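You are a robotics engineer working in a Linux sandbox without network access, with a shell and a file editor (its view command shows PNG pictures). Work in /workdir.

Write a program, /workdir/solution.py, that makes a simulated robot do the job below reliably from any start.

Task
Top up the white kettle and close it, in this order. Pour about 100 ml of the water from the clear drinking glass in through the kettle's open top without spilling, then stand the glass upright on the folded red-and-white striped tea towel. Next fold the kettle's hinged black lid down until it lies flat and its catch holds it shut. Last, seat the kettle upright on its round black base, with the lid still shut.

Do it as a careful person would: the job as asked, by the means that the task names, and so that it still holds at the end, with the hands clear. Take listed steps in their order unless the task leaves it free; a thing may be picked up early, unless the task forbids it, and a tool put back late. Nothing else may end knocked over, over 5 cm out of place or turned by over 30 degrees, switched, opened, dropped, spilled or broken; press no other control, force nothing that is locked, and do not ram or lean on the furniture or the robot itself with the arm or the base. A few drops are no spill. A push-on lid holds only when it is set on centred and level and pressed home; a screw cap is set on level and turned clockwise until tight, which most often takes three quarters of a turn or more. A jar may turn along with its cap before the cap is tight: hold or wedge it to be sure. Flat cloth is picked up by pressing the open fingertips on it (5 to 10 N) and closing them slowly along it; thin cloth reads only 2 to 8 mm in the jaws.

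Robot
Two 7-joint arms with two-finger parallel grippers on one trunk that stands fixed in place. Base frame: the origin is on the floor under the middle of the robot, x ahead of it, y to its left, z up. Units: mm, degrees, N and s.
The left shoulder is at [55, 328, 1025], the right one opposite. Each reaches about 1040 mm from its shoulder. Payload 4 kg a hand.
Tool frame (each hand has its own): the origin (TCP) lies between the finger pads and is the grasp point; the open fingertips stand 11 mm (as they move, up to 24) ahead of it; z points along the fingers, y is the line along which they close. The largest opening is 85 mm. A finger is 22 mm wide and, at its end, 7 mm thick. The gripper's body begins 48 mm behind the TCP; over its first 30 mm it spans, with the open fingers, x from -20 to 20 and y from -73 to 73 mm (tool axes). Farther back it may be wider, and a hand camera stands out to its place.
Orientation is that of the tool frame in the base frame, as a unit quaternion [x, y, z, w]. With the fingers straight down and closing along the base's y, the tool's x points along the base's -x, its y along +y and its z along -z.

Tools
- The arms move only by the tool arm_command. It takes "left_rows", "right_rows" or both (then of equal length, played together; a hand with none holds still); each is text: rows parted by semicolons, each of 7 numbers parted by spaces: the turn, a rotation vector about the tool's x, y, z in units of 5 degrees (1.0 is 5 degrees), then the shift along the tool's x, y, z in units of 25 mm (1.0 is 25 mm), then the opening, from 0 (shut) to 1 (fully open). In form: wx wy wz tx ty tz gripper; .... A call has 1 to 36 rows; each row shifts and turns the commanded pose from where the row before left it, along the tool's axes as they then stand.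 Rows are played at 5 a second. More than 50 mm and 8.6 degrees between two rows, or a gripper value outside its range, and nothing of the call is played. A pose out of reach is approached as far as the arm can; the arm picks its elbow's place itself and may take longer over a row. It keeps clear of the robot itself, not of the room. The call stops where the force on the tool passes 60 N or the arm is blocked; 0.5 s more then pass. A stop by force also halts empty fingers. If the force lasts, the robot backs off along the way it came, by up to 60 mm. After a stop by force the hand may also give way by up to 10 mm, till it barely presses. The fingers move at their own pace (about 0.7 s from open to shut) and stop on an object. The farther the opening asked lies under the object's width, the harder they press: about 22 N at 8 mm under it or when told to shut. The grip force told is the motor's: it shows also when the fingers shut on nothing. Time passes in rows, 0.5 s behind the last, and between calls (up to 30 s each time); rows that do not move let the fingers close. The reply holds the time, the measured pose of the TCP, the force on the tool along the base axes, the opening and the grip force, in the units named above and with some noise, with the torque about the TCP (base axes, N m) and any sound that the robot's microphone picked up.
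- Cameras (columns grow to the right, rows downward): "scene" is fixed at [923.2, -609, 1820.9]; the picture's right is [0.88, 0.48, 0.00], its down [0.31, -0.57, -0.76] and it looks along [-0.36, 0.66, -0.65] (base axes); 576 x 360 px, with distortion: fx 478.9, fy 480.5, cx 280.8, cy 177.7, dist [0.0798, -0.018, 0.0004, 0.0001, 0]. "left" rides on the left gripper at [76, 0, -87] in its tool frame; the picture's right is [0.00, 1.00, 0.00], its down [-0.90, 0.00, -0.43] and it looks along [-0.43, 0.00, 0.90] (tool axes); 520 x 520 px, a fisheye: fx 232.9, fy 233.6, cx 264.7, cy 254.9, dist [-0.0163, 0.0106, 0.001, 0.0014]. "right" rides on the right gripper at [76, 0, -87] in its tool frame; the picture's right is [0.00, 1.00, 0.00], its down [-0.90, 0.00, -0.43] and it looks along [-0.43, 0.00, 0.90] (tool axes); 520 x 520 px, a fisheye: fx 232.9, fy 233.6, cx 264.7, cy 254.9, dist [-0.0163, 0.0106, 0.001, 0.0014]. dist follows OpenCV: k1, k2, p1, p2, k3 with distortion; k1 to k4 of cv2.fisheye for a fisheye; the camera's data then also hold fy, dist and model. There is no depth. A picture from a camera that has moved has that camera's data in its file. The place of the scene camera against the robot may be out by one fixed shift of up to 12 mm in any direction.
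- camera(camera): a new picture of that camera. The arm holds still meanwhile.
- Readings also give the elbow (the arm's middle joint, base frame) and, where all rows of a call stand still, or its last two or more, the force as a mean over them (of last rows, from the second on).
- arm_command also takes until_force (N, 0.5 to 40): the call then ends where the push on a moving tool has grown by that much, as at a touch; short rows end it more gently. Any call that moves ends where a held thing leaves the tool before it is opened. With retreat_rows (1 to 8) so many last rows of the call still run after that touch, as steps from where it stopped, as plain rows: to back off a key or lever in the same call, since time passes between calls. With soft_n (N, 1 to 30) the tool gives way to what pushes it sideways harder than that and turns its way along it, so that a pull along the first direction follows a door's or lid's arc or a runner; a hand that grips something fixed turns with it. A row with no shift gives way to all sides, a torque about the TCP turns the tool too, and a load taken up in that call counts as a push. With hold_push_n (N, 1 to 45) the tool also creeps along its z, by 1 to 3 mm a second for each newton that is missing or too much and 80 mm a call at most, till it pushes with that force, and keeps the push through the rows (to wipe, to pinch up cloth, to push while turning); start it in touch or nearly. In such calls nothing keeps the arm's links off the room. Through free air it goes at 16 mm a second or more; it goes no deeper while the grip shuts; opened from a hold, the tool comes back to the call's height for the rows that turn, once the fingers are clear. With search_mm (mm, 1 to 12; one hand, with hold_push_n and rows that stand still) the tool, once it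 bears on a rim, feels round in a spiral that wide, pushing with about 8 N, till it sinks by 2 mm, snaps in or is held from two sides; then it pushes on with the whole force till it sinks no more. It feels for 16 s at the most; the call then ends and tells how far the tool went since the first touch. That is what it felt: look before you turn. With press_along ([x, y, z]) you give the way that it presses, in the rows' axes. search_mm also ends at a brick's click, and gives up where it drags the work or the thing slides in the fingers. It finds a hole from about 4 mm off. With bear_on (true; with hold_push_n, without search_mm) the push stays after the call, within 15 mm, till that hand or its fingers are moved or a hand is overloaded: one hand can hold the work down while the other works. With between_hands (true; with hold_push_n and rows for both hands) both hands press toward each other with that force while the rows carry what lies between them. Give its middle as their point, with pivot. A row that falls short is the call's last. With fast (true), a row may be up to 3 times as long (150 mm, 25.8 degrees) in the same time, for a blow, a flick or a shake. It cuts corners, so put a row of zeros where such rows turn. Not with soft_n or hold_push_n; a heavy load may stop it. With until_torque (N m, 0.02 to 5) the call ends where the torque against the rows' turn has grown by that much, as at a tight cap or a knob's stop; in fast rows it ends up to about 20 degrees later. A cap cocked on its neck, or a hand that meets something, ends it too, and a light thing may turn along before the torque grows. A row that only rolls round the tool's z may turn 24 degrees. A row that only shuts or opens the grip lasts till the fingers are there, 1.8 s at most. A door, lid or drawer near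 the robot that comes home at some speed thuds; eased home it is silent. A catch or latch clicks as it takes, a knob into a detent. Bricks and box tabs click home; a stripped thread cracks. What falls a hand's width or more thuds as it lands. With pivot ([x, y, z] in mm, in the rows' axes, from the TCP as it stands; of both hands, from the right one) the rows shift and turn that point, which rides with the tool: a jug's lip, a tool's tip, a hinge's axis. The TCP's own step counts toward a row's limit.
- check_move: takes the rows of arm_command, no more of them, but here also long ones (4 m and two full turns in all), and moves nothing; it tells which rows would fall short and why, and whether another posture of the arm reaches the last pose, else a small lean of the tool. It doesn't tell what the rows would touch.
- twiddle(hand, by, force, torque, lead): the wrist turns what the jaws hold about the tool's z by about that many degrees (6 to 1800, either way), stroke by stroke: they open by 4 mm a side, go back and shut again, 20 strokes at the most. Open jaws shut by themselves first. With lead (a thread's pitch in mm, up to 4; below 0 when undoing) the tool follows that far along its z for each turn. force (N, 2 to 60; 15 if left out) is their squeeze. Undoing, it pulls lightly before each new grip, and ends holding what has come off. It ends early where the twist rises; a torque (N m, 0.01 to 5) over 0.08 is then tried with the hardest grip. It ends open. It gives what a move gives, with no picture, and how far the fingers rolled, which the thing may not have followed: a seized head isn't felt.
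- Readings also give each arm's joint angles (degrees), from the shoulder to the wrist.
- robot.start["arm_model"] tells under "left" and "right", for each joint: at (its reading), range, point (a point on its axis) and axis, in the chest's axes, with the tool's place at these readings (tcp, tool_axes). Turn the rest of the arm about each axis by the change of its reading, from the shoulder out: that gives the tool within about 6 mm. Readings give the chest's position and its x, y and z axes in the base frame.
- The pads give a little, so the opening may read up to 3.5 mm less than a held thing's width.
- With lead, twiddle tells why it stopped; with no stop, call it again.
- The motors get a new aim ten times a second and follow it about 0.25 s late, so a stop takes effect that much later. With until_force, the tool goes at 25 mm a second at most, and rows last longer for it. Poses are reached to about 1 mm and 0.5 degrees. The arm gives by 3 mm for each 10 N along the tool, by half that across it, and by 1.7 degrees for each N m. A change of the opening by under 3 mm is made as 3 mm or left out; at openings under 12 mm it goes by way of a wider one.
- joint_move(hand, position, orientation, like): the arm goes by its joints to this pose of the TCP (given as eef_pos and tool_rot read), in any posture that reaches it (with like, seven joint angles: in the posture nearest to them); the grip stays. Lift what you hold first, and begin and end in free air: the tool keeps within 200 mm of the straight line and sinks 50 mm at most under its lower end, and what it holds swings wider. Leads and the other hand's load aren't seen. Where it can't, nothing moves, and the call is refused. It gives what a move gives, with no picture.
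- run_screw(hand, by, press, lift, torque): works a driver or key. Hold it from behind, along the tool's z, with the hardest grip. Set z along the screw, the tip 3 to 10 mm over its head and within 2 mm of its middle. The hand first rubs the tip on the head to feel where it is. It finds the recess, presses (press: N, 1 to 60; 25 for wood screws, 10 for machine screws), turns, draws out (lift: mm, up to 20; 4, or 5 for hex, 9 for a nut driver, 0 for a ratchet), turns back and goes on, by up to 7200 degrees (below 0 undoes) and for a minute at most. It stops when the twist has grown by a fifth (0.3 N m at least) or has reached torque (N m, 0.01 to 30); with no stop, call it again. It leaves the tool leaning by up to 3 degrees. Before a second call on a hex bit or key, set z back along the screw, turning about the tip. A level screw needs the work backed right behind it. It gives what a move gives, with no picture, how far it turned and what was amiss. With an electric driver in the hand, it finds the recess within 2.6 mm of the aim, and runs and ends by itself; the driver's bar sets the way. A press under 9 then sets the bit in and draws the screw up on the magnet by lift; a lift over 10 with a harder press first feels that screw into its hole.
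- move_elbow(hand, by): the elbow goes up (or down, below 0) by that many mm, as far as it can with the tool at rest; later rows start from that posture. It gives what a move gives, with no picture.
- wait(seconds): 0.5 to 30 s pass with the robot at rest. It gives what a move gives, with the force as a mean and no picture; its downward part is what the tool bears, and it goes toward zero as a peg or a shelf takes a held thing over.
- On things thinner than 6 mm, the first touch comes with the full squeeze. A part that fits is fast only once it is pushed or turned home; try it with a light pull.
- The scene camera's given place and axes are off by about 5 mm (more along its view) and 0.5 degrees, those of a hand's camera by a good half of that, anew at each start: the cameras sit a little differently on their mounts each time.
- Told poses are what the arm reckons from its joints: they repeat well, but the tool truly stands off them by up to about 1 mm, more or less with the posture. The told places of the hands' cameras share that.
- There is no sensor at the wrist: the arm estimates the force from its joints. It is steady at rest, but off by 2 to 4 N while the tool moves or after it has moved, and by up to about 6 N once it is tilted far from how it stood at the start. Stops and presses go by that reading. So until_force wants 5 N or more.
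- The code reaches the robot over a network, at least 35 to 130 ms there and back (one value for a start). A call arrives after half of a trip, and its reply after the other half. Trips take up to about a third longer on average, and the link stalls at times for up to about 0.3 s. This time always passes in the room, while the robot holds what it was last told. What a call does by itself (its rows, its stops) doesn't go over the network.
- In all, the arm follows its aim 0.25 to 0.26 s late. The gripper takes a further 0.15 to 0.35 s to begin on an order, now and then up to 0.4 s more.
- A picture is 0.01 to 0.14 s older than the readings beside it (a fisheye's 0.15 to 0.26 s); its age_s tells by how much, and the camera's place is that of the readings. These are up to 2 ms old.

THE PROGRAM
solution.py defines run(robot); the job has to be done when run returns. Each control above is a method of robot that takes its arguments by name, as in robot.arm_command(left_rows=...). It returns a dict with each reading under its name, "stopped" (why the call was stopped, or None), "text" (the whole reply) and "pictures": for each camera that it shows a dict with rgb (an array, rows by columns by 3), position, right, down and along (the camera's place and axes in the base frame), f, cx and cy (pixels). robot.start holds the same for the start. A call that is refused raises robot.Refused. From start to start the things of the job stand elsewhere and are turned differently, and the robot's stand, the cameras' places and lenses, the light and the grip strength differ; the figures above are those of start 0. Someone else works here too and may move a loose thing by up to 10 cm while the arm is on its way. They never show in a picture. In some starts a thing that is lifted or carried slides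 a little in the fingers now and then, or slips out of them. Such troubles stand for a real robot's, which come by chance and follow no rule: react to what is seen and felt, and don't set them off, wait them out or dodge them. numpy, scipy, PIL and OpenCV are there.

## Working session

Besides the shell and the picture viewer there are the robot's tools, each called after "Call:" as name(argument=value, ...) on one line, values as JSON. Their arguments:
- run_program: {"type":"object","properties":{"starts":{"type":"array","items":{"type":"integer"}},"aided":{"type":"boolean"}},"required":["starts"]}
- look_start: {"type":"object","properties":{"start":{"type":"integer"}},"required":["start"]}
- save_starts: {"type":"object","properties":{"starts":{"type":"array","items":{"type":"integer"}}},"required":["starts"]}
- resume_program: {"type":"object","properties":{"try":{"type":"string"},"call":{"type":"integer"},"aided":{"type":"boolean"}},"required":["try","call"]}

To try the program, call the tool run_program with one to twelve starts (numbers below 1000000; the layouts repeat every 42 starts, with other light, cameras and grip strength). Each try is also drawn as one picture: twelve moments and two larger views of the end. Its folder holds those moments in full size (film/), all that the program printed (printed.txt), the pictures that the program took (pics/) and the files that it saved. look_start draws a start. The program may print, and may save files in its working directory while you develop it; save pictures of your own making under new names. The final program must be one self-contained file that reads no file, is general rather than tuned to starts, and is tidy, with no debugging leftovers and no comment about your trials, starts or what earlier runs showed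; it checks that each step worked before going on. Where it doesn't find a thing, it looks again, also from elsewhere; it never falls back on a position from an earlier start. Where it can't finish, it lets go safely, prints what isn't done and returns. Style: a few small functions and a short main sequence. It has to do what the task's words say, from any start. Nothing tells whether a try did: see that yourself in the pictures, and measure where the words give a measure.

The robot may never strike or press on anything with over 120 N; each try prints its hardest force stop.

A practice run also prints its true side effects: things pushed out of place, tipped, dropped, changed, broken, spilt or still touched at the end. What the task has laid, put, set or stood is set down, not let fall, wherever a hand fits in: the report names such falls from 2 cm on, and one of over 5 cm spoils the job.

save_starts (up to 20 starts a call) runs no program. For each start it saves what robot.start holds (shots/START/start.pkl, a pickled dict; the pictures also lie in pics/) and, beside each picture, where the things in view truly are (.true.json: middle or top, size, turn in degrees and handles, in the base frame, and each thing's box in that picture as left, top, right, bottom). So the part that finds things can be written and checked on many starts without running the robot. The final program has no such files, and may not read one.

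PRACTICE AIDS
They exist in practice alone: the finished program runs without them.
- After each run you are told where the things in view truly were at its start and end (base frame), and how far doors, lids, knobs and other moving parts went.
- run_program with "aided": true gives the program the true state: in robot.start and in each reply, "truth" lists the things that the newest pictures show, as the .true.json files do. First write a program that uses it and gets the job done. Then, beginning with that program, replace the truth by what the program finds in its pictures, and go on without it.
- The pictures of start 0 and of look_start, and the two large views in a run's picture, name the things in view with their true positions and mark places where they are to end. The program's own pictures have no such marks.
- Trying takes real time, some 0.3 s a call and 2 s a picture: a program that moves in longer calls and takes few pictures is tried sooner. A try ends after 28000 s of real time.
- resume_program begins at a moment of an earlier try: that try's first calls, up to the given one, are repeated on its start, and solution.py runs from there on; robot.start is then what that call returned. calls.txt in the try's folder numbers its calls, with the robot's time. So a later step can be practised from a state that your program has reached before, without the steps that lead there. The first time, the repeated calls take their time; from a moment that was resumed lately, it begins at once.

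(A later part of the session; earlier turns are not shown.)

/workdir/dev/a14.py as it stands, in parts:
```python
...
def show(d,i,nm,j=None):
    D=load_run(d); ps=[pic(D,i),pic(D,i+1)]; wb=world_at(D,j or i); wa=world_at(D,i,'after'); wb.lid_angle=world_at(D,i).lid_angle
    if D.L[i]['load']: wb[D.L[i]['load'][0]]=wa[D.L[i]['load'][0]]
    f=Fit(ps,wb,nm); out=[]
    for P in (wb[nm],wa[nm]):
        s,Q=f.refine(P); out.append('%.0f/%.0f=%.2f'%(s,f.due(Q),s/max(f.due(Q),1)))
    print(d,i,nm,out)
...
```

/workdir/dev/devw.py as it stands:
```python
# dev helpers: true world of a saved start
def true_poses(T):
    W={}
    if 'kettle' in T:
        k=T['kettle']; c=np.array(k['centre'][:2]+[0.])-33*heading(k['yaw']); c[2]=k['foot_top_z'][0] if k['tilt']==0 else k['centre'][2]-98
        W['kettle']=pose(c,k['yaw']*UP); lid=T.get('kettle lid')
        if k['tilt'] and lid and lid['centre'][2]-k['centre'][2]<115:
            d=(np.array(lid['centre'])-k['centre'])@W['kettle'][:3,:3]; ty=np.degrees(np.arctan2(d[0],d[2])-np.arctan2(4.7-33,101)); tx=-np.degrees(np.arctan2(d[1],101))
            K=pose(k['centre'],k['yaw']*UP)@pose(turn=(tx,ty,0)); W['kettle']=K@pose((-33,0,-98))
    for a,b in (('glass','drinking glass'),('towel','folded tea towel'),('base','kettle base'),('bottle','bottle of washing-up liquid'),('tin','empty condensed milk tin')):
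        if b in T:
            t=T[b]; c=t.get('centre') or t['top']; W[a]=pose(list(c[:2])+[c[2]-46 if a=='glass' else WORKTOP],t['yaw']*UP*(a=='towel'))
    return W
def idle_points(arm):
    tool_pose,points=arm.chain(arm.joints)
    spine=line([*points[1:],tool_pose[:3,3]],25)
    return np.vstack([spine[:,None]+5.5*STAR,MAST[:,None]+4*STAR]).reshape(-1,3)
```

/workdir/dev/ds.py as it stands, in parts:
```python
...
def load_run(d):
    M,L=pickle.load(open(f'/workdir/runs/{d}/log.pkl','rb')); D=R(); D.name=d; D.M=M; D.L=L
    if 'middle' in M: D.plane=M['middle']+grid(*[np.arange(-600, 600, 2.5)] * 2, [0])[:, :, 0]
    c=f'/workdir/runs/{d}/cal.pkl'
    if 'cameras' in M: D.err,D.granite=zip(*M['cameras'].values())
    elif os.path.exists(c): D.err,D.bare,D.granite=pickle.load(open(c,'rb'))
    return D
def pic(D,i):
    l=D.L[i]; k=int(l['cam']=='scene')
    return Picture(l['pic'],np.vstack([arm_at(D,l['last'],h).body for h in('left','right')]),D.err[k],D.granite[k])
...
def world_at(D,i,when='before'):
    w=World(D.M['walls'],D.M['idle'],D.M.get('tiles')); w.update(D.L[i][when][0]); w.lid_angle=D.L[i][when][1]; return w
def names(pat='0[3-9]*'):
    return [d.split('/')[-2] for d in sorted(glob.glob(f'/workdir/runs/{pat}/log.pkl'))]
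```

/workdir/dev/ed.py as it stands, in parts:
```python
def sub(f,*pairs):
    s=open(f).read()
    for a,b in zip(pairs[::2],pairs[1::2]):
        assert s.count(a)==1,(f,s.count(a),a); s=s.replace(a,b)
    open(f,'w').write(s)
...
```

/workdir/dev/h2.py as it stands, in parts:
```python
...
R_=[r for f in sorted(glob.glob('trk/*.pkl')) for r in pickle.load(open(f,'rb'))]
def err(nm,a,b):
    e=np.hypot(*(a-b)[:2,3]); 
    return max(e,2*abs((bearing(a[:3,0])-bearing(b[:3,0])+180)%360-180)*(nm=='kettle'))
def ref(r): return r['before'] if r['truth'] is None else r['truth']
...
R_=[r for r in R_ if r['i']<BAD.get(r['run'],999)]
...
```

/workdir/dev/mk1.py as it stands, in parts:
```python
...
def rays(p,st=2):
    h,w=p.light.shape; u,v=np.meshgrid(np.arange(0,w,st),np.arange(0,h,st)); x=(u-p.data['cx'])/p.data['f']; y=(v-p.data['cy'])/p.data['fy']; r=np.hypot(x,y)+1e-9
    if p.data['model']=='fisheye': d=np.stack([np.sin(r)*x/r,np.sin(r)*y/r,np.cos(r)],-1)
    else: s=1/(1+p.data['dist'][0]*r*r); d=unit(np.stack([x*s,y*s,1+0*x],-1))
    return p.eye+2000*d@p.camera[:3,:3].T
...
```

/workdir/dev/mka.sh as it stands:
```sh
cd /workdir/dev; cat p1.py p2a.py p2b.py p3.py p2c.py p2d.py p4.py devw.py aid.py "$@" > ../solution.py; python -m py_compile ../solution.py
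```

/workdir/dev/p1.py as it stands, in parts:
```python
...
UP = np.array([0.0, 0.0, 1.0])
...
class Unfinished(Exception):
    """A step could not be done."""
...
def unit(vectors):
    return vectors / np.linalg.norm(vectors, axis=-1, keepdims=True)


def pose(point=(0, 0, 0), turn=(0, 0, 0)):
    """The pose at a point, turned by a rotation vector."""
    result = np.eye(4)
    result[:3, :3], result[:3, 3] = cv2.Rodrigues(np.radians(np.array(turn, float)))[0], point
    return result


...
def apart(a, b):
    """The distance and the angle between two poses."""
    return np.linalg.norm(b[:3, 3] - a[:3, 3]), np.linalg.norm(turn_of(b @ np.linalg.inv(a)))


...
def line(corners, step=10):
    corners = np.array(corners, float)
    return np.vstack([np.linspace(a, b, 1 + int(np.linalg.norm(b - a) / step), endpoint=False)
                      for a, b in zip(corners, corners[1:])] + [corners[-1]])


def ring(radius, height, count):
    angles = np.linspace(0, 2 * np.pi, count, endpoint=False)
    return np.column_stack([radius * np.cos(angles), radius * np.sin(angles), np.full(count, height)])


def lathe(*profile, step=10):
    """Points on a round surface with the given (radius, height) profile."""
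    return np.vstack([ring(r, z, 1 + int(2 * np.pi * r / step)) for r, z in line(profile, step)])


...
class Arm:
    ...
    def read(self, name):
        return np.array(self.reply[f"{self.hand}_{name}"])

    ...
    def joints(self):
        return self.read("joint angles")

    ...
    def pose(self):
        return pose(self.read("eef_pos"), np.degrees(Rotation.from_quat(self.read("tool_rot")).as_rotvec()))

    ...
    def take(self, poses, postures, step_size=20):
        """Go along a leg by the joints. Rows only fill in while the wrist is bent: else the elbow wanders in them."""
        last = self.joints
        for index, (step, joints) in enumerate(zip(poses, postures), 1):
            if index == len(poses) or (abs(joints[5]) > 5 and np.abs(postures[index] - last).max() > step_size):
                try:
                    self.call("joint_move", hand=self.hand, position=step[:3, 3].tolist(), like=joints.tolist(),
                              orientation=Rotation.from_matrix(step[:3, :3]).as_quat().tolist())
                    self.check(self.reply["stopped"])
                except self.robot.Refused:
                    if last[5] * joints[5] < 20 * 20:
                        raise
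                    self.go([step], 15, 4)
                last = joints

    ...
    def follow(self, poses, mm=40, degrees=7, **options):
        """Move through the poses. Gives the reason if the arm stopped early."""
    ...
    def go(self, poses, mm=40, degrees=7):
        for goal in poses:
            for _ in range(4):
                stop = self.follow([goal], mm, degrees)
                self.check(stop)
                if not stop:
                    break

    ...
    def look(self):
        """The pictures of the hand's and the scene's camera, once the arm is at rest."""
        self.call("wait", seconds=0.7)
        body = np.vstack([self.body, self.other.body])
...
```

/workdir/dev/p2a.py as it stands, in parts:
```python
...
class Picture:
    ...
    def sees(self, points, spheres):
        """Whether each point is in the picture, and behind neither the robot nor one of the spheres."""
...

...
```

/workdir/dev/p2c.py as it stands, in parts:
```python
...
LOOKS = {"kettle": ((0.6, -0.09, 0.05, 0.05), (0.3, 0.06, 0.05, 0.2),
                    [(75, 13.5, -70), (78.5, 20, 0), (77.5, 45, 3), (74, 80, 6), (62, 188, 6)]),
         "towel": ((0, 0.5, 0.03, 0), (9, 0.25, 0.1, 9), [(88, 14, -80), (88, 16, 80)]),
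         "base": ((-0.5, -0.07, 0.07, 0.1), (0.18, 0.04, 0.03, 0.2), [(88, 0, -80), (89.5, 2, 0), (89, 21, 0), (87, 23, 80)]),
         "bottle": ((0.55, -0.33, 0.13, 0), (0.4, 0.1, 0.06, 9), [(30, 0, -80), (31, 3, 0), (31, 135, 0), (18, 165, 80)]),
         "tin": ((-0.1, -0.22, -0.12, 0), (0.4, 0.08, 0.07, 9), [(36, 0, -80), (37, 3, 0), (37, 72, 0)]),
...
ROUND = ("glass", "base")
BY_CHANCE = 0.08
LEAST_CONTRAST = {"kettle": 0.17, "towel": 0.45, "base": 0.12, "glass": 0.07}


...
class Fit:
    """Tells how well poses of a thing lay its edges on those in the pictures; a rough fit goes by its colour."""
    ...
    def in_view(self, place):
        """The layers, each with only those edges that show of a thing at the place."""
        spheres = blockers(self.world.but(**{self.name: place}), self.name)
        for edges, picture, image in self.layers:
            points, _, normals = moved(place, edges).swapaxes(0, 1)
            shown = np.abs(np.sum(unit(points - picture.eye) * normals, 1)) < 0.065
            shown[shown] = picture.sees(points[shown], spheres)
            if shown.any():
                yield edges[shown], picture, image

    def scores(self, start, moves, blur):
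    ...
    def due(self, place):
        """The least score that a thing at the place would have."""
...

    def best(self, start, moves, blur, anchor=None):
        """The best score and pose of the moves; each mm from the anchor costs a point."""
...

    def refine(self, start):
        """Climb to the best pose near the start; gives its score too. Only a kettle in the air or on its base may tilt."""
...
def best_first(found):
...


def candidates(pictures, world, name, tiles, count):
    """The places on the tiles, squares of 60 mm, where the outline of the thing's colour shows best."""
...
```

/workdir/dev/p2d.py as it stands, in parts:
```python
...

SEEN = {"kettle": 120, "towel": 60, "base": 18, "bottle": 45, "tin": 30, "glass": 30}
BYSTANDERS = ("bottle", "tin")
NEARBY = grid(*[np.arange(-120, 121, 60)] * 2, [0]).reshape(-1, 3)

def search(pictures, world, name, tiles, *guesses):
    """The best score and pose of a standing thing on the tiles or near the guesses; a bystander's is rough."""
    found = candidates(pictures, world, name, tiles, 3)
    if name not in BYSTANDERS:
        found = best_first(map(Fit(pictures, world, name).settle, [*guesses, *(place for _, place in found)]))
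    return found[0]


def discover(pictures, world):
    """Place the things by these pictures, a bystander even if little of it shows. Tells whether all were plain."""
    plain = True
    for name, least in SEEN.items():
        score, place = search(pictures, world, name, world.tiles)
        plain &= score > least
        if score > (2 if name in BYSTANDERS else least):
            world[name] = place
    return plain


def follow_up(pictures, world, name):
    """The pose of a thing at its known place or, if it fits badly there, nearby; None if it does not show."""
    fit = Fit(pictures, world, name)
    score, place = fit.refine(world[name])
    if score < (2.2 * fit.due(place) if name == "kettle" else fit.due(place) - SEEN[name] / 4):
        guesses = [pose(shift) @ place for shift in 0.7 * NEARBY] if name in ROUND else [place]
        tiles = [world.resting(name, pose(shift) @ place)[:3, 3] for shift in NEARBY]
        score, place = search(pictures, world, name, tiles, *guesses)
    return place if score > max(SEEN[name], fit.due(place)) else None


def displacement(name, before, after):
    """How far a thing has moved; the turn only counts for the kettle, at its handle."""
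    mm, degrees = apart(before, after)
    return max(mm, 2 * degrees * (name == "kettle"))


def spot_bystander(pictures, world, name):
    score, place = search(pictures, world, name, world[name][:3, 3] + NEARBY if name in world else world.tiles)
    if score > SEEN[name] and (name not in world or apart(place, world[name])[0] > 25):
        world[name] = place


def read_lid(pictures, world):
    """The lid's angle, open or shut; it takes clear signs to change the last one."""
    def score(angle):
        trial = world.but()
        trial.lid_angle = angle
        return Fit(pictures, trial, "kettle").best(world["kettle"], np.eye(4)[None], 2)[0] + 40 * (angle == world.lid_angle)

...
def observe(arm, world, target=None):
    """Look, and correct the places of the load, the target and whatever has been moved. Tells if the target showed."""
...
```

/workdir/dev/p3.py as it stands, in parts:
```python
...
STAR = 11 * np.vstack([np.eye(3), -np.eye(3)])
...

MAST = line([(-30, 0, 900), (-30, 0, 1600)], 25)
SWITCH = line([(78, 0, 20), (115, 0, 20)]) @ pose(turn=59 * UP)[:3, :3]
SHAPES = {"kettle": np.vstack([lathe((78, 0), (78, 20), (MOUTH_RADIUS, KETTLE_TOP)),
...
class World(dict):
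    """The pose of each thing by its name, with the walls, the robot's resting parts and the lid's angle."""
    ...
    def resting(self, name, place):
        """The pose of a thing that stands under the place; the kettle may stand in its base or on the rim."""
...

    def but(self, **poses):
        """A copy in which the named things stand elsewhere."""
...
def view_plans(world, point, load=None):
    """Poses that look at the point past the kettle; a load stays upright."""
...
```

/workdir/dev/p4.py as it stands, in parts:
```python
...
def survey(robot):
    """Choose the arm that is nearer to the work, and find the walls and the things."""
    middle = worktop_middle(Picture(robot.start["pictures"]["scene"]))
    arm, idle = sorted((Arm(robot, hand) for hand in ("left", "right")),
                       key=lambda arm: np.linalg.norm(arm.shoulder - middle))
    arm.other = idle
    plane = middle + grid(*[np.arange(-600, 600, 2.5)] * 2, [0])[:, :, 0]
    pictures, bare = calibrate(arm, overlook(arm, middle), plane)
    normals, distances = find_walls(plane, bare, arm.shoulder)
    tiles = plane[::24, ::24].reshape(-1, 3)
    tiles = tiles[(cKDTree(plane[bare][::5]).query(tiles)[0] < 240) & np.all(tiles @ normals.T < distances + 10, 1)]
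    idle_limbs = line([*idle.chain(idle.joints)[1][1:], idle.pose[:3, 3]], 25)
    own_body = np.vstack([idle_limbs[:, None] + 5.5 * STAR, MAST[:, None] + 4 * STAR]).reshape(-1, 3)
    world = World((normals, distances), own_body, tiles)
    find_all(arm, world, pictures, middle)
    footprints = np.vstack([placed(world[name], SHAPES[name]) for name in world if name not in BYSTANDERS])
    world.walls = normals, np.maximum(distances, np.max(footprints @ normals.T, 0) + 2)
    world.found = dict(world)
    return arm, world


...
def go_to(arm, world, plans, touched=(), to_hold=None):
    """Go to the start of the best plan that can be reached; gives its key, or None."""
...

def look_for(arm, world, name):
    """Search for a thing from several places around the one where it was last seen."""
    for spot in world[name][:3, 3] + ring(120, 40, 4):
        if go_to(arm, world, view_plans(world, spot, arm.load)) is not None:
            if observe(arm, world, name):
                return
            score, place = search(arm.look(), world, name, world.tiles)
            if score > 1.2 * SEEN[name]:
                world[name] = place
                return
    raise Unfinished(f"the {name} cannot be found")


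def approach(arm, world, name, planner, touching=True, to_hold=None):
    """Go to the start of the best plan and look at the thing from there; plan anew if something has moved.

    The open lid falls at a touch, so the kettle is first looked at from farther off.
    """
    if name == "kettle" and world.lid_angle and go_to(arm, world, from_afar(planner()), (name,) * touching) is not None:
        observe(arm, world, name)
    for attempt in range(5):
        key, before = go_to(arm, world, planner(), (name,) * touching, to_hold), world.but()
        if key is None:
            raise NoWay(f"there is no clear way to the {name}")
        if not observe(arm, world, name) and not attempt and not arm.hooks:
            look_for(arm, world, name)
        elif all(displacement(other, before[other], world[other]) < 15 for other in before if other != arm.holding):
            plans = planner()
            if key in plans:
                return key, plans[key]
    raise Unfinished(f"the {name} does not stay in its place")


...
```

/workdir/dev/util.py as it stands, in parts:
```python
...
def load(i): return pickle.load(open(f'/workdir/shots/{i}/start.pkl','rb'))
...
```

```bash
cd /workdir/dev; sleep 420; cat > h4.py <<'EOF'
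from h2 import *
last=None
for r in R_:
    if r['nm']!='glass': continue
    for f in r['found']:
        if err('glass',f[2],ref(r))>30 and f[0]>30:
            if last is None or last.name!=r['run']: last=load_run(r['run'])
            w=world_at(last,r['i']); near=min((np.hypot(*(w[n]-f[2])[:2,3]),n) for n in w if n!='glass')
            print(r['run'][-4:],r['i'],'true %.0f/%.0f'%r['known'][:2],'false %.0f/%.0f'%f[:2],int(err('glass',f[2],ref(r))),near[1],int(near[0]))
EOF
python h4.py; cat h1_*.txt | wc -l
```

```text
4232 8 true 208/51 false 68/42 107 towel 117
4232 8 true 208/51 false 37/41 83 towel 102
4232 8 true 208/51 false 37/42 120 towel 113
4232 10 true 221/56 false 42/47 104 towel 118
4232 10 true 221/56 false 34/49 86 towel 98
4232 32 true 62/40 false 73/36 47 towel 46
4232 32 true 62/40 false 48/32 118 towel 117
4236 10 true 135/43 false 35/44 32 towel 177
4236 32 true 119/39 false 45/33 90 towel 91
4236 32 true 119/39 false 42/24 97 towel 96
4236 32 true 119/39 false 39/41 118 towel 116
4238 6 true 60/37 false 65/39 118 bottle 2
4238 8 true 60/37 false 64/39 117 bottle 2
4238 12 true 107/40 false 31/45 119 bottle 2
4239 6 true 127/36 false 44/36 89 kettle 316
4239 6 true 127/36 false 35/34 94 kettle 325
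5043 34 true 57/37 false 40/37 30 towel 33
5089 8 true 134/46 false 66/31 123 towel 367
5089 20 true 137/45 false 66/31 123 towel 367
5089 22 true 162/50 false 33/75 140 kettle 122
5182 8 true 107/38 false 44/27 126 kettle 428
5226 6 true 129/42 false 58/41 85 kettle 359
5226 8 true 39/39 false 40/45 130 kettle 193
5226 34 true 104/41 false 31/35 91 towel 90
5312 6 true 103/41 false 40/39 86 kettle 298
5312 6 true 103/41 false 34/35 80 kettle 302
5419 22 true 105/39 false 40/45 111 towel 184
5419 24 true 105/39 false 40/45 111 towel 184
5419 28 true 109/39 false 39/44 111 towel 183
5419 30 true 109/40 false 44/45 111 towel 185
5464 6 true 118/36 false 40/31 74 towel 330
5464 38 true 69/38 false 30/34 62 towel 63
5507 14 true 48/40 false 34/43 53 towel 199
5507 44 true 97/38 false 48/37 43 towel 45
6300 32 true 112/38 false 34/21 97 towel 97
6302 10 true 36/37 false 87/38 127 bottle 5
6302 14 true 33/36 false 86/38 128 bottle 5
6302 18 true 86/39 false 66/35 129 bottle 6
6302 20 true 65/40 false 33/46 134 bottle 4
6308 8 true 63/39 false 35/43 64 kettle 158
6310 8 true 163/51 false 54/19 169 kettle 360
6310 10 true 171/56 false 40/52 30 kettle 251
6310 34 true 143/42 false 52/51 110 towel 110
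6311 32 true 91/40 false 43/39 42 towel 43
6317 10 true 55/39 false 67/41 86 kettle 143
6322 6 true 100/40 false 34/21 138 towel 105
6322 40 true 48/39 false 37/43 94 towel 93
6326 6 true 104/29 false 49/19 101 towel 81
6326 6 true 104/29 false 31/18 88 towel 95
6338 6 true 45/37 false 69/39 114 bottle 8
6341 32 true 112/40 false 45/39 35 towel 35
6341 32 true 112/40 false 40/40 142 towel 142
32
```

```bash
cd /workdir/dev; cat > h5.py <<'EOF'
from h2 import *
rng=np.random.default_rng(0); out=[]; last=None
for r in R_:
    if r['nm']!='kettle' or not r['target'] or rng.random()>0.3 or err('kettle',r['known'][2],ref(r))>15: continue
    if last is None or last.name!=r['run']: last=load_run(r['run'])
    w=world_at(last,r['i']); ps=[pic(last,r['i']),pic(last,r['i']+1)]
    if r['hold']: w[r['hold']]=world_at(last,r['i'],'after')[r['hold']]
    y=rng.choice([-1,1])*rng.uniform(20,100); P=r['known'][2]@pose(turn=y*UP)
    f=Fit(ps,w.but(kettle=P),'kettle'); s,Q=f.refine(P)
    if err('kettle',Q,r['known'][2])>20: out.append((w.lid_angle,abs(y),s/max(f.due(Q),1),r['known'][0]-s))
o=np.array(out)
for lid in(0,82):
    m=o[:,0]==lid; print(lid,m.sum(),'ratio',np.round(np.percentile(o[m,2],[10,25,50,75,90,100]),2).tolist(),'gain',np.percentile(o[m,3],[0,10,25,50,75]))
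EOF
python h5.py; cat h1_*.txt | wc -l
```

```text
0 38 ratio [1.39, 1.67, 1.95, 2.27, 2.46, 3.13] gain [ 14.7  70.3  91.6 133.5 151.6]
82 61 ratio [0.95, 1.21, 1.48, 1.7, 1.91, 2.15] gain [ 24.9  98.3 130.1 169.1 200.1]
33
```

```bash
cd /workdir/dev; cat > h6.py <<'EOF'
from h2 import *
import ds
out={}; last=None; old=ds.blockers
def new(world,fitted): return old(world,'glass') if fitted!='base' else old({'kettle':world['kettle']} and world.but(glass=pose(-1000*UP)),fitted)
for r in R_:
    if r['hold']!='glass' or r['nm']=='glass' or err(r['nm'],r['known'][2],ref(r))>25: continue
    if not r['target'] and r['nm']=='kettle': continue
    if last is None or last.name!=r['run']: last=load_run(r['run'])
    w=world_at(last,r['i']); ps=[pic(last,r['i']),pic(last,r['i']+1)]; w['glass']=world_at(last,r['i'],'after')['glass']
    ds.blockers=new; f=Fit(ps,w,r['nm']); s,Q=f.refine(w[r['nm']]); d=f.due(Q)
    out.setdefault((r['nm'],r['target']),[]).append((r['known'][0],r['known'][0]/max(r['known'][1],1),s,s/max(d,1),err(r['nm'],r['known'][2],ref(r)) if r['truth'] is not None else np.nan,err(r['nm'],Q,ref(r)) if r['truth'] is not None else np.nan))
for k,o in out.items():
    o=np.array(o); print(k,len(o))
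    for j,n in enumerate(('old s','old ratio','new s','new ratio')): print('   ',n,np.round(np.percentile(o[:,j],[0,5,25,50]),2).tolist())
    print('    err old',np.nanpercentile(o[:,4],[50,90,100]),'new',np.nanpercentile(o[:,5],[50,90,100]))
EOF
python h6.py; cat h1_*.txt | wc -l
```

```text
('base', False) 61
    old s [18.11, 29.84, 50.96, 75.94]
    old ratio [0.94, 1.77, 2.26, 2.55]
    new s [18.11, 29.84, 50.96, 75.28]
    new ratio [0.94, 1.67, 2.15, 2.46]
    err old [2.4 4.3 5.9] new [2.4 4.4 5.9]
('kettle', True) 51
    old s [102.76, 175.56, 243.24, 277.12]
    old ratio [0.94, 1.46, 2.25, 2.52]
    new s [98.84, 171.1, 234.37, 262.22]
    new ratio [0.8, 1.13, 1.76, 1.96]
    err old [2.2 4.3 5.5] new [2.4 4.3 6.1]
('towel', False) 35
    old s [9.24, 77.24, 112.12, 166.58]
    old ratio [0.98, 1.3, 1.44, 1.66]
    new s [11.17, 77.24, 114.64, 165.05]
    new ratio [0.52, 1.01, 1.36, 1.6]
    err old [1.5 4.7 6.3] new [2.  4.3 6.3]
('towel', True) 33
    old s [10.37, 89.67, 116.42, 130.99]
    old ratio [1.16, 1.32, 1.46, 1.54]
    new s [14.62, 108.35, 133.74, 152.07]
    new ratio [0.45, 1.06, 1.14, 1.24]
    err old [1.7 4.3 5.3] new [2.7 5.8 8.1]
35
```

```bash
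cd /workdir/dev; cp p2d.py p2d_c11.py; cp p4.py p4_c11.py; cp p1.py p1_c11.py; cat ed.py; python - <<'EOF'
from ed import *
import re
s=open('p2d.py').read()
a=s.index('def search('); b=s.index('def discover(')
s=s[:a]+'''def search(pictures, world, name, tiles, *guesses):
    """The scores and poses, best first, of a standing thing on the tiles or near the guesses; a bystander's are rough."""
    found = candidates(pictures, world, name, tiles, 3)
    if name in BYSTANDERS:
        return found
    return best_first(map(Fit(pictures, world, name).settle, [*guesses, *(place for _, place in found)]))


def is_free(world, place):
    """Whether no bystander, which might be taken for another thing, stands there."""
    return all(apart(place, world[name])[0] > 45 for name in BYSTANDERS if name in world)


'''+s[b:]
s=s.replace('''        score, place = search(pictures, world, name, world.tiles)
        plain''','''        score, place = search(pictures, world, name, world.tiles)[0]
        plain''')
a=s.index('def follow_up('); b=s.index('def displacement(')
s=s[:a]+'''def follow_up(pictures, world, name):
    """The pose of a thing at its known place or, if it fits clearly better there, nearby; None if it does not show.

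    The kettle's round body fits at any turn, so even a fair score leaves its pose in doubt.
    """
    fit = Fit(pictures, world, name)
    score, place = fit.refine(world[name])
    due = fit.due(place) * (1 if name == "kettle" else 0.6)
    found = [(score, place if score > max(SEEN[name] / 2, due) else None)]
    if score < (2.5 * due if name == "kettle" else due - SEEN[name] / 6):
        guesses = [pose(shift) @ place for shift in 0.7 * NEARBY] if name in ROUND else [place]
        tiles = [world.resting(name, pose(shift) @ place)[:3, 3] for shift in NEARBY]
        for score, other in search(pictures, world, name, tiles, *guesses):
            mm, degrees = apart(place, other)
            if score > max(SEEN[name], fit.due(other)) and is_free(world, other):
                found.append((score - SEEN[name] * (30 + mm + degrees / 2 * (name == "kettle")) / 120, other))
    return best_first(found)[0][1]


'''+s[b:]
s=s.replace('''NEARBY if name in world else world.tiles)''','''NEARBY if name in world else world.tiles)[0]''')
open('p2d.py','w').write(s)
s=open('p4.py').read()
a=s.index('def look_for('); b=s.index('def approach(')
s=s[:a]+'''def look_for(arm, world, name):
    """Look for a thing from several places around the one where it was last seen, and at last all over the worktop."""
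    pictures = []
    for spot in world[name][:3, 3] + ring(120, 40, 4):
        if go_to(arm, world, view_plans(world, spot, arm.load)) is not None:
            if observe(arm, world, name):
                return
            pictures += arm.look()
    for score, place in search(pictures, world, name, world.tiles):
        if score > 2 * SEEN[name] and is_free(world, place):
            world[name] = place
            return
    raise Unfinished(f"the {name} cannot be found")


'''+s[b:]
s=s.replace('''    own_body = np.vstack([idle_limbs[:, None] + 5.5 * STAR, MAST[:, None] + 4 * STAR]).reshape(-1, 3)
''','''    own_body = np.vstack([*(idle_limbs[:, None] + 5.5 * STAR), *(MAST[:, None] + 4 * STAR), arm.shoulder + COLUMN])
''')
open('p4.py','w').write(s)
s=open('p3.py').read()
s=s.replace('''MAST = line([(-30, 0, 900), (-30, 0, 1600)], 25)
''','''MAST, COLUMN = line([(-30, 0, 900), (-30, 0, 1600)], 25), lathe((80, -150), (80, 60), step=30)
''')
open('p3.py','w').write(s)
s=open('p1.py').read()
s=s.replace('''                    if last[5] * joints[5] < 20 * 20:
                        raise
                    self.go([step], 15, 4)
''','''                    if last[5] * joints[5] < 20 * 20 or self.follow([step], 15, 4):
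                        raise
''')
s=s.replace('''    return vectors / np.linalg.norm(vectors, axis=-1, keepdims=True)''','''    return vectors / (np.linalg.norm(vectors, axis=-1, keepdims=True) + 1e-12)''')
open('p1.py','w').write(s)
EOF
diff p1.py p1_c11.py; cat h1_*.txt | wc -l
```

```text
def sub(f,*pairs):
    s=open(f).read()
    for a,b in zip(pairs[::2],pairs[1::2]):
        assert s.count(a)==1,(f,s.count(a),a); s=s.replace(a,b)
    open(f,'w').write(s)
def cut(f,a,b,new):
    s=open(f).read(); i=s.index(a); j=s.index(b,i+1) if b else len(s); open(f,'w').write(s[:i]+new+s[j:])
44c44
<     return vectors / (np.linalg.norm(vectors, axis=-1, keepdims=True) + 1e-12)
---
>     return vectors / np.linalg.norm(vectors, axis=-1, keepdims=True)
242c242
<                     if last[5] * joints[5] < 20 * 20 or self.follow([step], 15, 4):
---
>                     if last[5] * joints[5] < 20 * 20:
243a244
>                     self.go([step], 15, 4)
35
```

```bash
cd /workdir/dev; ps aux | grep h1.py | head; tail -n 2 h1_*.txt; free -m; cat > h7.py <<'EOF'
from h2 import *
from collections import Counter
Ws={}
def rule(nm,known,found,by):
    s,d,p=known; due=d*(1 if nm=='kettle' else 0.6)
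    out=[(s,p if s>max(SEEN[nm]/2,due) else None)]; srch=s<(2.5*due if nm=='kettle' else due-SEEN[nm]/6)
    if srch:
        for s1,d1,q in found:
            mm,dg=apart(p,q)
            if s1>max(SEEN[nm],d1) and is_free(by,q): out.append((s1-SEEN[nm]*(30+mm+dg/2*(nm=='kettle'))/120,q))
    return best_first(out)[0][1],srch
C=Counter()
for r in R_:
    if r['run'] not in Ws: Ws[r['run']]=load_run(r['run']).M['world']
    nm=r['nm']; tol=25 if nm=='towel' else 15; by=Ws[r['run']]
    p,sr=rule(nm,r['known'],r['found'],by); k='none' if p is None else 'ok' if err(nm,p,ref(r))<tol else 'WRONG'
    C[nm,'still',r['target'],k]+=1; C[nm,'searched']+=sr
    if k=='WRONG' or k=='none' and r['target'] and nm!='base': print(k,r['run'][-4:],r['i'],nm,r['where'][-3:-2],'%.0f/%.0f'%r['known'][:2],p is not None and int(err(nm,p,ref(r))))
    if 'moved' in r and r['target']:
        p,_=rule(nm,r['moved'][1],r['moved'][2],by); k='none' if p is None else 'ok' if err(nm,p,ref(r))<tol else 'WRONG'
        C[nm,'moved',k]+=1
        if k=='WRONG': print('   moved',r['run'][-4:],r['i'],nm,r['where'][-3:-2],int(np.hypot(*(p-ref(r))[:2,3])),int(err(nm,p,ref(r))))
for k in sorted(C,key=str): print(k,C[k])
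EOF
python h7.py
```

```text
agent    12773  0.0  0.0   4320  2644 ?        S    02:29   0:00 grep h1.py
==> h1_0.txt <==
044_start4237 32 94
044_start4235 35 120

==> h1_1.txt <==
043_start4230 31 108
043_start4228 27 107
               total        used        free      shared  buff/cache   available
Mem:            3984         773        1475          13        1975        3211
Swap:              0           0           0
   moved 4232 14 kettle ['approach'] 37 95
   moved 4237 44 kettle ['approach'] 29 47
   moved 4241 46 kettle ['shut_lid'] 4 278
WRONG 5089 14 kettle ['approach'] -55/194 75
   moved 5089 14 kettle ['approach'] 76 76
none 5089 16 kettle ['approach'] 257/382 False
WRONG 5089 26 kettle ['approach'] 229/244 92
   moved 5089 30 kettle ['approach'] 109 109
none 5137 28 towel ['approach'] 11/69 False
   moved 5182 34 kettle ['approach'] 61 88
   moved 5182 46 kettle ['shut_lid'] 142 142
   moved 5419 14 kettle ['arrange_kettle'] 1 48
   moved 5419 86 base ['approach'] 17 17
none 5507 8 glass ['approach'] -23/41 False
none 5507 10 glass ['look_for'] 7/13 False
   moved 6300 56 base ['approach'] 16 16
WRONG 6300 70 base ['lower_kettle'] -10/5 26
   moved 6302 12 kettle ['approach'] 25 25
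none 6302 42 towel ['approach'] 10/5 False
   moved 6308 42 kettle ['approach'] 106 116
   moved 6310 16 kettle ['approach'] 16 71
   moved 6310 38 kettle ['approach'] 18 195
   moved 6310 40 kettle ['shut_lid'] 76 291
   moved 6317 44 kettle ['shut_lid'] 2 42
   moved 6338 34 kettle ['approach'] 0 161
   moved 6338 36 kettle ['arrange_kettle'] 1 300
('base', 'moved', 'WRONG') 2
('base', 'moved', 'ok') 34
('base', 'searched') 7
('base', 'still', False, 'none') 2
('base', 'still', False, 'ok') 267
('base', 'still', True, 'WRONG') 1
('base', 'still', True, 'none') 13
('base', 'still', True, 'ok') 174
('glass', 'moved', 'none') 3
('glass', 'moved', 'ok') 90
('glass', 'searched') 2
('glass', 'still', False, 'ok') 10
('glass', 'still', True, 'none') 2
('glass', 'still', True, 'ok') 124
('kettle', 'moved', 'WRONG') 16
('kettle', 'moved', 'none') 15
('kettle', 'moved', 'ok') 314
('kettle', 'searched') 133
('kettle', 'still', False, 'ok') 102
('kettle', 'still', True, 'WRONG') 2
('kettle', 'still', True, 'none') 1
('kettle', 'still', True, 'ok') 404
('towel', 'moved', 'none') 4
('towel', 'moved', 'ok') 31
('towel', 'searched') 3
('towel', 'still', False, 'none') 4
('towel', 'still', False, 'ok') 78
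('towel', 'still', True, 'none') 2
('towel', 'still', True, 'ok') 33
```

```bash
cd /workdir/dev; cat /workdir/runs/045_start5089/printed.txt | cut -c1-500; python - <<'EOF'
from h2 import *
for r in R_:
    if r['nm']=='kettle' and r['run'] in('045_start5089',): print(r['i'],r['target'],'%.0f/%.0f'%r['known'][:2],int(err('kettle',r['known'][2],ref(r))),[('%.0f/%.0f'%q[:2],int(np.hypot(*(q[2]-ref(r))[:2,3])),int(err('kettle',q[2],ref(r)))) for q in r['found'][:3]])
EOF
cat lk.py; python lk.py 045_start5089:26:kettle 053_start6310:40:kettle
```

```text
B  againl w2 unwind SHIFT kettle [ 33.2 -76.7] [60 click] MOVED14 ke 122 ERR14 ke 76/8 UNSEEN16 ke ERR16 ke 76/8Trouble: the kettle's lid is not open.
 MOVED18 ke 76 UNSEEN26 ke LID0Trouble: the kettle's lid is not open.
Not done: pouring the water, standing the glass on the towel, shutting the lid, seating the kettle on its base.
 END [ -65.1 -215.7] z -17.0 tilt 0 cpu42
8 False 600/288 1 [('599/287', 0, 1), ('266/358', 189, 189), ('92/185', 114, 114)]
14 True -55/194 79 [('360/240', 75, 75), ('144/240', 70, 182), ('140/169', 202, 202)]
16 True 257/382 76 [('323/372', 101, 101), ('292/381', 84, 84), ('192/107', 185, 185)]
18 False 201/429 76 [('329/288', 0, 1), ('298/412', 101, 101), ('175/363', 108, 252)]
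22 False 318/286 1 [('319/282', 2, 217), ('317/286', 0, 1), ('295/401', 101, 101)]
26 True 229/244 4 [('363/319', 3, 92), ('317/370', 101, 101), ('115/289', 45, 45)]
28 True 312/281 4 [('364/366', 3, 92), ('312/234', 3, 329), ('307/406', 101, 101)]
30 True 363/249 5 [('401/319', 3, 93), ('331/403', 108, 337), ('77/179', 161, 161)]
from ov import *
# lk.py run:index:name ... -> hand+scene overlays of the program's answer, with scores at before/after/truth
ims=[]
for a in sys.argv[1:]:
    d,i,n=a.split(':'); i=int(i); d=names('*_start'+d)[-1] if '_' not in d else d; D=load_run(d); W=true_at(D,i)
    wb,wa=world_at(D,i),world_at(D,i,'after'); ps=[pic(D,i),pic(D,i+1)]
    if D.L[i]['load']: wb[D.L[i]['load'][0]]=wa[D.L[i]['load'][0]]
    sc=lambda P,pp=ps:Fit(pp,wb,n).refine(P)[0]
    print(a,D.L[i]['where'],'before %.0f after %.0f'%(sc(wb[n]),sc(wa[n])),'truth %.0f (%.0f+%.0f)'%(sc(W[n]),sc(W[n],ps[:1]),sc(W[n],ps[1:])) if n in W else '')
    for p in ps:
        im=np.clip(255*(p.data['rgb']/255.)**0.7,0,255).astype(np.uint8); s=400/im.shape[0] if im.shape[0]==520 else 1.6
        c=p.project(wa[n][None,:3,3])[0]; o=np.zeros(2) if im.shape[0]==520 else 200-s*c
        im=cv2.warpAffine(im,np.array([[s,0,o[0]],[0,s,o[1]]]),(400,400))
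        for P,col in ((wa[n],(255,0,0)),)+(((W[n],(0,255,0)),) if n in W else ()):
            E=moved(P,np.vstack(list(exact_edges(n,wa.lid_angle).values()))); E=E[np.abs(np.sum(unit(E[:,0]-p.eye)*E[:,2],1))<0.065]; E=E[p.sees(E[:,0],blockers(wb.but(**{n:P}),n))]
            for u in p.project(E[:,0])*s+o: cv2.circle(im,tuple(np.round(u*16).astype(int)),12,col,-1,cv2.LINE_AA,4)
        cv2.putText(im,a,(2,14),0,0.5,(255,255,0),1); ims.append(im)
util.save('v.png',util.grid(ims,4))
045_start5089:26:kettle ['attempt', 'pour', 'approach', 'observe', 'observe'] before 229 after 229 truth 228 (-4+238)
053_start6310:40:kettle ['attempt', 'shut_lid', 'observe', 'observe'] before 230 after 330 
```

View /workdir/dev/v.png

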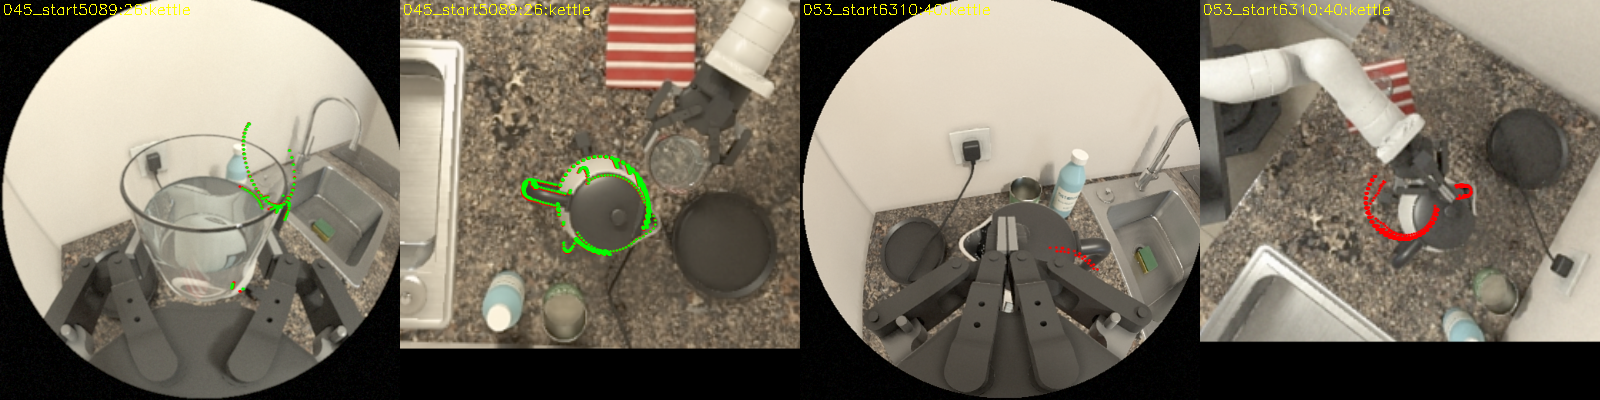

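```bash
cd /workdir/dev; pkill -f h1.py; cp p2c.py p2c_c11.py; python - <<'EOF'
from ed import *
sub('p2c.py','''        """The layers, each with only those edges that show of a thing at the place."""''','''        """The layers, each with only those edges that show of a thing at the place; of edges in line, only one."""''',
'''            shown = np.abs(np.sum(unit(points - picture.eye) * normals, 1)) < 0.065
            shown[shown] = picture.sees(points[shown], spheres)
            if shown.any():
                yield edges[shown], picture, image
''','''            rays = unit(points - picture.eye)
            shown = np.flatnonzero(np.abs(np.sum(rays * normals, 1)) < 0.065)
            cells = np.round(rays[shown] * np.linalg.norm(place[:3, 3] - picture.eye) / CELL[self.name]) @ [1e8, 1e4, 1]
            shown = shown[np.unique(cells, return_index=True)[1]]
            shown = shown[picture.sees(points[shown], spheres)]
            if len(shown):
                yield edges[shown], picture, image
''','''BY_CHANCE = 0.08
''','''BY_CHANCE = 0.08
CELL = dict.fromkeys(LOOKS, 0.2)
''')
EOF
cat > h8.py <<'EOF'
from h2 import *
import ds
last=None; out={}
rs=[r for r in R_ if r['target'] and err(r['nm'],r['known'][2],ref(r))<20 and r['run']!='045_start5089']
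for r in rs[int(sys.argv[1])::2]:
    if last is None or last.name!=r['run']: last=load_run(r['run'])
    w=world_at(last,r['i']); ps=[pic(last,r['i']),pic(last,r['i']+1)]; nm=r['nm']
    if r['hold']: w[r['hold']]=world_at(last,r['i'],'after')[r['hold']]
    row=[]
    for c in(0.2,2,3,4.5):
        ds.CELL[nm]=c; f=Fit(ps,w,nm); s,Q=f.refine(w[nm]); d=f.due(Q)
        row.append((s,d,s/max(d,1),err(nm,Q,ref(r)) if r['truth'] is not None and not(nm=='kettle' and r['off']<100) else np.nan))
    out.setdefault(nm,[]).append(row)
pickle.dump(out,open('h8_%s.pkl'%sys.argv[1],'wb'))
EOF
export OMP_NUM_THREADS=1 OPENBLAS_NUM_THREADS=1
time (python h8.py 0 & python h8.py 1; wait); python - <<'EOF'
import pickle,numpy as np
np.set_printoptions(precision=2,suppress=True,linewidth=200)
a,b=(pickle.load(open('/workdir/dev/h8_%d.pkl'%k,'rb')) for k in(0,1))
for nm in a:
    o=np.array(a[nm]+b[nm]); print(nm,len(o))
    for j,c in enumerate((0.2,2,3,4.5)):
        m=o[:,j,1]>np.median(o[:,j,1])/3
        print('  ',c,'s',np.percentile(o[:,j,0],[2,10,50,98]).round(),'due',np.percentile(o[:,j,1],[50,90,100]).round(),'ratio',np.percentile(o[m,j,2],[0,2,10,50]),'err',np.nanpercentile(o[:,j,3],[50,90,99]))
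EOF
```

```text
glass 119
   0.2 s [ 33.  48.  82. 154.] due [33. 35. 49.] ratio [0.94 1.01 1.5  2.67] err [1.68 2.94 6.73]
   2 s [22. 35. 57. 94.] due [24. 25. 28.] ratio [0.74 0.94 1.5  2.46] err [1.52 2.83 6.32]
   3 s [21. 34. 51. 82.] due [22. 23. 26.] ratio [0.66 0.99 1.49 2.35] err [1.61 2.74 6.32]
   4.5 s [14. 29. 44. 69.] due [19. 20. 22.] ratio [0.34 0.95 1.5  2.26] err [1.6  2.83 6.2 ]
kettle 400
   0.2 s [148. 220. 332. 536.] due [118. 156. 397.] ratio [1.18 1.69 2.19 2.79] err [2.4  4.08 5.11]
   2 s [ 86. 164. 252. 379.] due [ 90. 117. 139.] ratio [1.35 1.7  2.24 2.79] err [2.29 3.97 5.37]
   3 s [ 78. 142. 221. 344.] due [ 80. 104. 118.] ratio [1.38 1.73 2.24 2.8 ] err [2.36 3.81 5.69]
   4.5 s [ 68. 120. 189. 296.] due [ 68.  88. 105.] ratio [1.38 1.75 2.24 2.8 ] err [2.44 4.05 5.83]
base 186
   0.2 s [ -2.  10.  41. 114.] due [14. 34. 42.] ratio [-2.11  0.47  1.57  2.79] err [1.75 3.49 4.59]
   2 s [-2.  9. 34. 91.] due [11. 27. 32.] ratio [-0.88  0.96  1.78  2.83] err [1.75 3.66 4.92]
   3 s [-1.  7. 32. 88.] due [11. 27. 31.] ratio [-0.72  0.66  1.78  2.83] err [1.75 3.5  5.36]
   4.5 s [-1.  7. 29. 83.] due [10. 26. 29.] ratio [-1.14  0.35  1.79  2.82] err [1.75 3.5  5.73]
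towel 34
   0.2 s [11. 25. 37. 51.] due [27. 34. 36.] ratio [0.54 0.71 0.88 1.27] err [ 2.07  4.97 15.49]
   2 s [11. 25. 37. 51.] due [27. 34. 36.] ratio [0.54 0.71 0.88 1.27] err [ 2.07  4.97 15.49]
   3 s [11. 25. 37. 51.] due [27. 34. 36.] ratio [0.54 0.71 0.88 1.27] err [ 2.07  4.97 15.49]
   4.5 s [11. 25. 37. 51.] due [27. 34. 36.] ratio [0.54 0.71 0.88 1.27] err [ 2.07  4.97 15.49]
real	1m59.294s
user	3m51.427s
sys	0m1.543s
```

```bash
cd /workdir/dev; python - <<'EOF'
from ed import *
sub('p2c.py','''of edges in line, only one."""''','''the kettle's pile up from above, so they are thinned."""''',
'''            cells = np.round(rays[shown] * np.linalg.norm(place[:3, 3] - picture.eye) / CELL[self.name]) @ [1e8, 1e4, 1]
            shown = shown[np.unique(cells, return_index=True)[1]]
''','''            if self.name == "kettle":
                cells = np.round(rays[shown] * np.linalg.norm(place[:3, 3] - picture.eye) / 2) @ [1e8, 1e4, 1]
                shown = shown[np.unique(cells, return_index=True)[1]]
''','''CELL = dict.fromkeys(LOOKS, 0.2)
''','')
sub('p2c.py','''        """The layers, each with only those edges that show of a thing at the place; the kettle's pile up from above, so they are thinned."""''','''        """The layers, each with only those edges that show of a thing at the place. Of the kettle's in line, one counts."""''')
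sub('p2d.py','"kettle": 120','"kettle": 90','+ 40 * (angle','+ 30 * (angle')
EOF
cat > h9.py <<'EOF'
from h2 import *
from collections import Counter
last=None; C=Counter(); nm=sys.argv[2]; tol=25 if nm=='towel' else 15
runs=sorted({r['run'] for r in R_})[int(sys.argv[1])::2]
for r in R_:
    if r['run'] not in runs or r['nm']!=nm or not r['target'] or (r['run']=='045_start5089' and r['i']>14): continue
    if last is None or last.name!=r['run']: last=load_run(r['run'])
    w=world_at(last,r['i']); ps=[pic(last,r['i']),pic(last,r['i']+1)]
    if r['hold']: w[r['hold']]=world_at(last,r['i'],'after')[r['hold']]
    for kind,ww in (('still',w),)+((('moved',w.but(**{nm:r['moved'][0]})),) if 'moved' in r else ()):
        p=follow_up(ps,ww,nm); k='none' if p is None else 'ok' if err(nm,p,ref(r))<tol else 'WRONG'; C[kind,k]+=1
        if k=='WRONG' or (kind,k)==('still','none'): print(kind,k,r['run'][-4:],r['i'],r['where'][-3],p is not None and (int(np.hypot(*(p-ref(r))[:2,3])),int(err(nm,p,ref(r)))))
        if kind=='still' and k=='ok' and nm=='kettle':
            a=read_lid(ps,w.but(kettle=p)); w2=w.but(kettle=p); w2.lid_angle=82-a; C['lid',a==last.L[r['i']]['after'][1],'flip',read_lid(ps,w2)==a]+=1
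print(dict(C))
EOF
export OMP_NUM_THREADS=1 OPENBLAS_NUM_THREADS=1
time (python h9.py 0 kettle > o1.txt & python h9.py 1 kettle > o2.txt; wait); cat o1.txt o2.txt
```

```text
moved WRONG 4241 46 shut_lid (4, 279)
still none 5089 14 approach False
moved WRONG 6322 46 shut_lid (7, 269)
{('still', 'ok'): 209, ('lid', True, 'flip', False): 81, ('moved', 'ok'): 171, ('lid', True, 'flip', True): 128, ('moved', 'none'): 7, ('moved', 'WRONG'): 2, ('still', 'none'): 1}
moved WRONG 6317 14 approach (5, 15)
moved WRONG 6317 50 approach (4, 199)
moved WRONG 6338 34 approach (1, 162)
moved WRONG 6338 36 arrange_kettle (1, 15)
{('still', 'ok'): 193, ('lid', True, 'flip', False): 72, ('moved', 'ok'): 145, ('lid', True, 'flip', True): 121, ('moved', 'none'): 12, ('moved', 'WRONG'): 4}
real	9m4.366s
user	17m10.331s
sys	0m3.047s
```

```bash
cd /workdir/dev; cat > h10.py <<'EOF'
from h2 import *
last=None; out={}
for r in R_:
    if r['nm']!='kettle' or not r['target'] or (r['run']=='045_start5089' and r['i']>12) or err('kettle',r['known'][2],ref(r))>15: continue
    if last is None or last.name!=r['run']: last=load_run(r['run'])
    w=world_at(last,r['i']); ps=[pic(last,r['i']),pic(last,r['i']+1)]
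    if r['hold']: w[r['hold']]=world_at(last,r['i'],'after')[r['hold']]
    w['kettle']=r['known'][2]; s=[]
    for a in(0,82):
        t=w.but(); t.lid_angle=a; s.append(Fit(ps,t,'kettle').best(w['kettle'],np.eye(4)[None],2)[0])
    wh=[x for x in r['where'] if x not in('attempt','observe')]
    out.setdefault((last.L[r['i']]['after'][1],*wh[-2:]),[]).append(s[1]-s[0])
for k in sorted(out): print(k,len(out[k]),np.percentile(out[k],[0,10,50,90,100]).round())
EOF
python h10.py
```

```text
(0, 'arrange_kettle', 'approach') 1 [-43. -43. -43. -43. -43.]
(0, 'best_side', 'arrange_kettle') 1 [-46. -46. -46. -46. -46.]
(0, 'carry_kettle', 'unhook') 9 [-64. -64. -55. -45. -42.]
(0, 'hook_kettle', 'approach') 33 [-55. -54. -35. -24. -17.]
(0, 'inspect', 'approach') 67 [-86. -61. -47. -29.   6.]
(0, 'let_go', 'unhook') 1 [-48. -48. -48. -48. -48.]
(0, 'seat_kettle', 'unhook') 22 [-63. -61. -58. -49. -44.]
(0, 'shut_lid') 33 [-68. -57. -35. -15.  -9.]
(82.0, 'approach', 'look_for') 2 [48. 49. 55. 61. 63.]
(82.0, 'arrange_kettle', 'approach') 76 [-12.   4.  25.  52.  65.]
(82.0, 'best_side', 'arrange_kettle') 50 [-3. 11. 29. 53. 67.]
(82.0, 'pour', 'approach') 48 [ 8. 17. 32. 69. 83.]
(82.0, 'shut_lid', 'approach') 45 [ 7. 16. 32. 49. 68.]
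(82.0, 'take_glass', 'arrange_kettle') 12 [-9.  2. 11. 22. 24.]
```

```bash
cd /workdir/dev; sed -i 's/+ 30 \* (angle/+ 20 * (angle/' p2d.py; cat > h11.py <<'EOF'
from ds import *
out=[]
for d in [d for d in names('0[345]*') if d[:3] in('038','039','042','043','044','045','053')][int(sys.argv[1])::2]:
    D=load_run(d)
    if 'tiles' not in D.M: continue
    ps=[pic(D,i) for i in(0,2,4,5)]; w=World(D.M['walls'],D.M['idle'],D.M['tiles']); row={}
    for nm,least in SEEN.items():
        f=search(ps,w,nm,w.tiles); s,p=f[0]; alt=max([q[0] for q in f if apart(q[1],p)[0]>30],default=0)
        if s>(2 if nm in BYSTANDERS else least): w[nm]=p
        e=displacement(nm,p,D.M['world'][nm]) if nm in D.M['world'] else -1
        row[nm]=(s,alt,e)
        if nm not in BYSTANDERS and(e>8 or s<1.5*alt or s<1.3*least): print(d,nm,'%.0f alt %.0f err %.0f'%(s,alt,e))
    out.append(row)
for nm in SEEN: print(nm,np.percentile([r[nm][0] for r in out],[0,10,50]).round(),'alt',np.percentile([r[nm][1] for r in out],[50,90,100]).round())
EOF
export OMP_NUM_THREADS=1 OPENBLAS_NUM_THREADS=1
time (python h11.py 0 > o1.txt & python h11.py 1 > o2.txt; wait); cat o1.txt o2.txt
```

```text
038_start14 towel 575 alt 144 err 12
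039_start4200 towel 490 alt 200 err 12
039_start4208 towel 449 alt 118 err 12
039_start4210 towel 588 alt 221 err 12
039_start4215 towel 622 alt 149 err 11
042_start4213 towel 514 alt 208 err 14
042_start4219 towel 598 alt 89 err 16
044_start4237 towel 535 alt 0 err 17
044_start4241 towel 528 alt 210 err 14
kettle [532. 549. 657.] alt [  1.  48. 118.]
towel [384. 446. 523.] alt [149. 226. 290.]
base [163. 182. 201.] alt [ 9. 23. 42.]
bottle [27. 74. 96.] alt [14. 37. 44.]
tin [ 0.  7. 42.] alt [ 0.  9. 33.]
glass [ 65.  91. 121.] alt [-25.   5.  38.]
038_start20 towel 482 alt 100 err 9
038_start26 towel 611 alt 228 err 10
038_start5 towel 452 alt 133 err 11
039_start4202 towel 486 alt 144 err 10
039_start4206 towel 520 alt 264 err 13
039_start4209 towel 529 alt 230 err 13
039_start4211 towel 544 alt 288 err 11
039_start4216 towel 447 alt 97 err 13
044_start4240 towel 561 alt -3 err 17
kettle [438. 549. 679.] alt [ 6. 49. 90.]
towel [158. 447. 535.] alt [150. 281. 316.]
base [139. 171. 205.] alt [ 4. 27. 51.]
bottle [ 52.  78. 123.] alt [18. 39. 65.]
tin [ 0.  8. 48.] alt [ 0. 13. 22.]
glass [ 43.  81. 122.] alt [-23.  15.  46.]
real	5m1.414s
user	9m50.569s
sys	0m1.959s
```

```bash
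cd /workdir/dev; sh mka.sh
```

```text
(no output)
```

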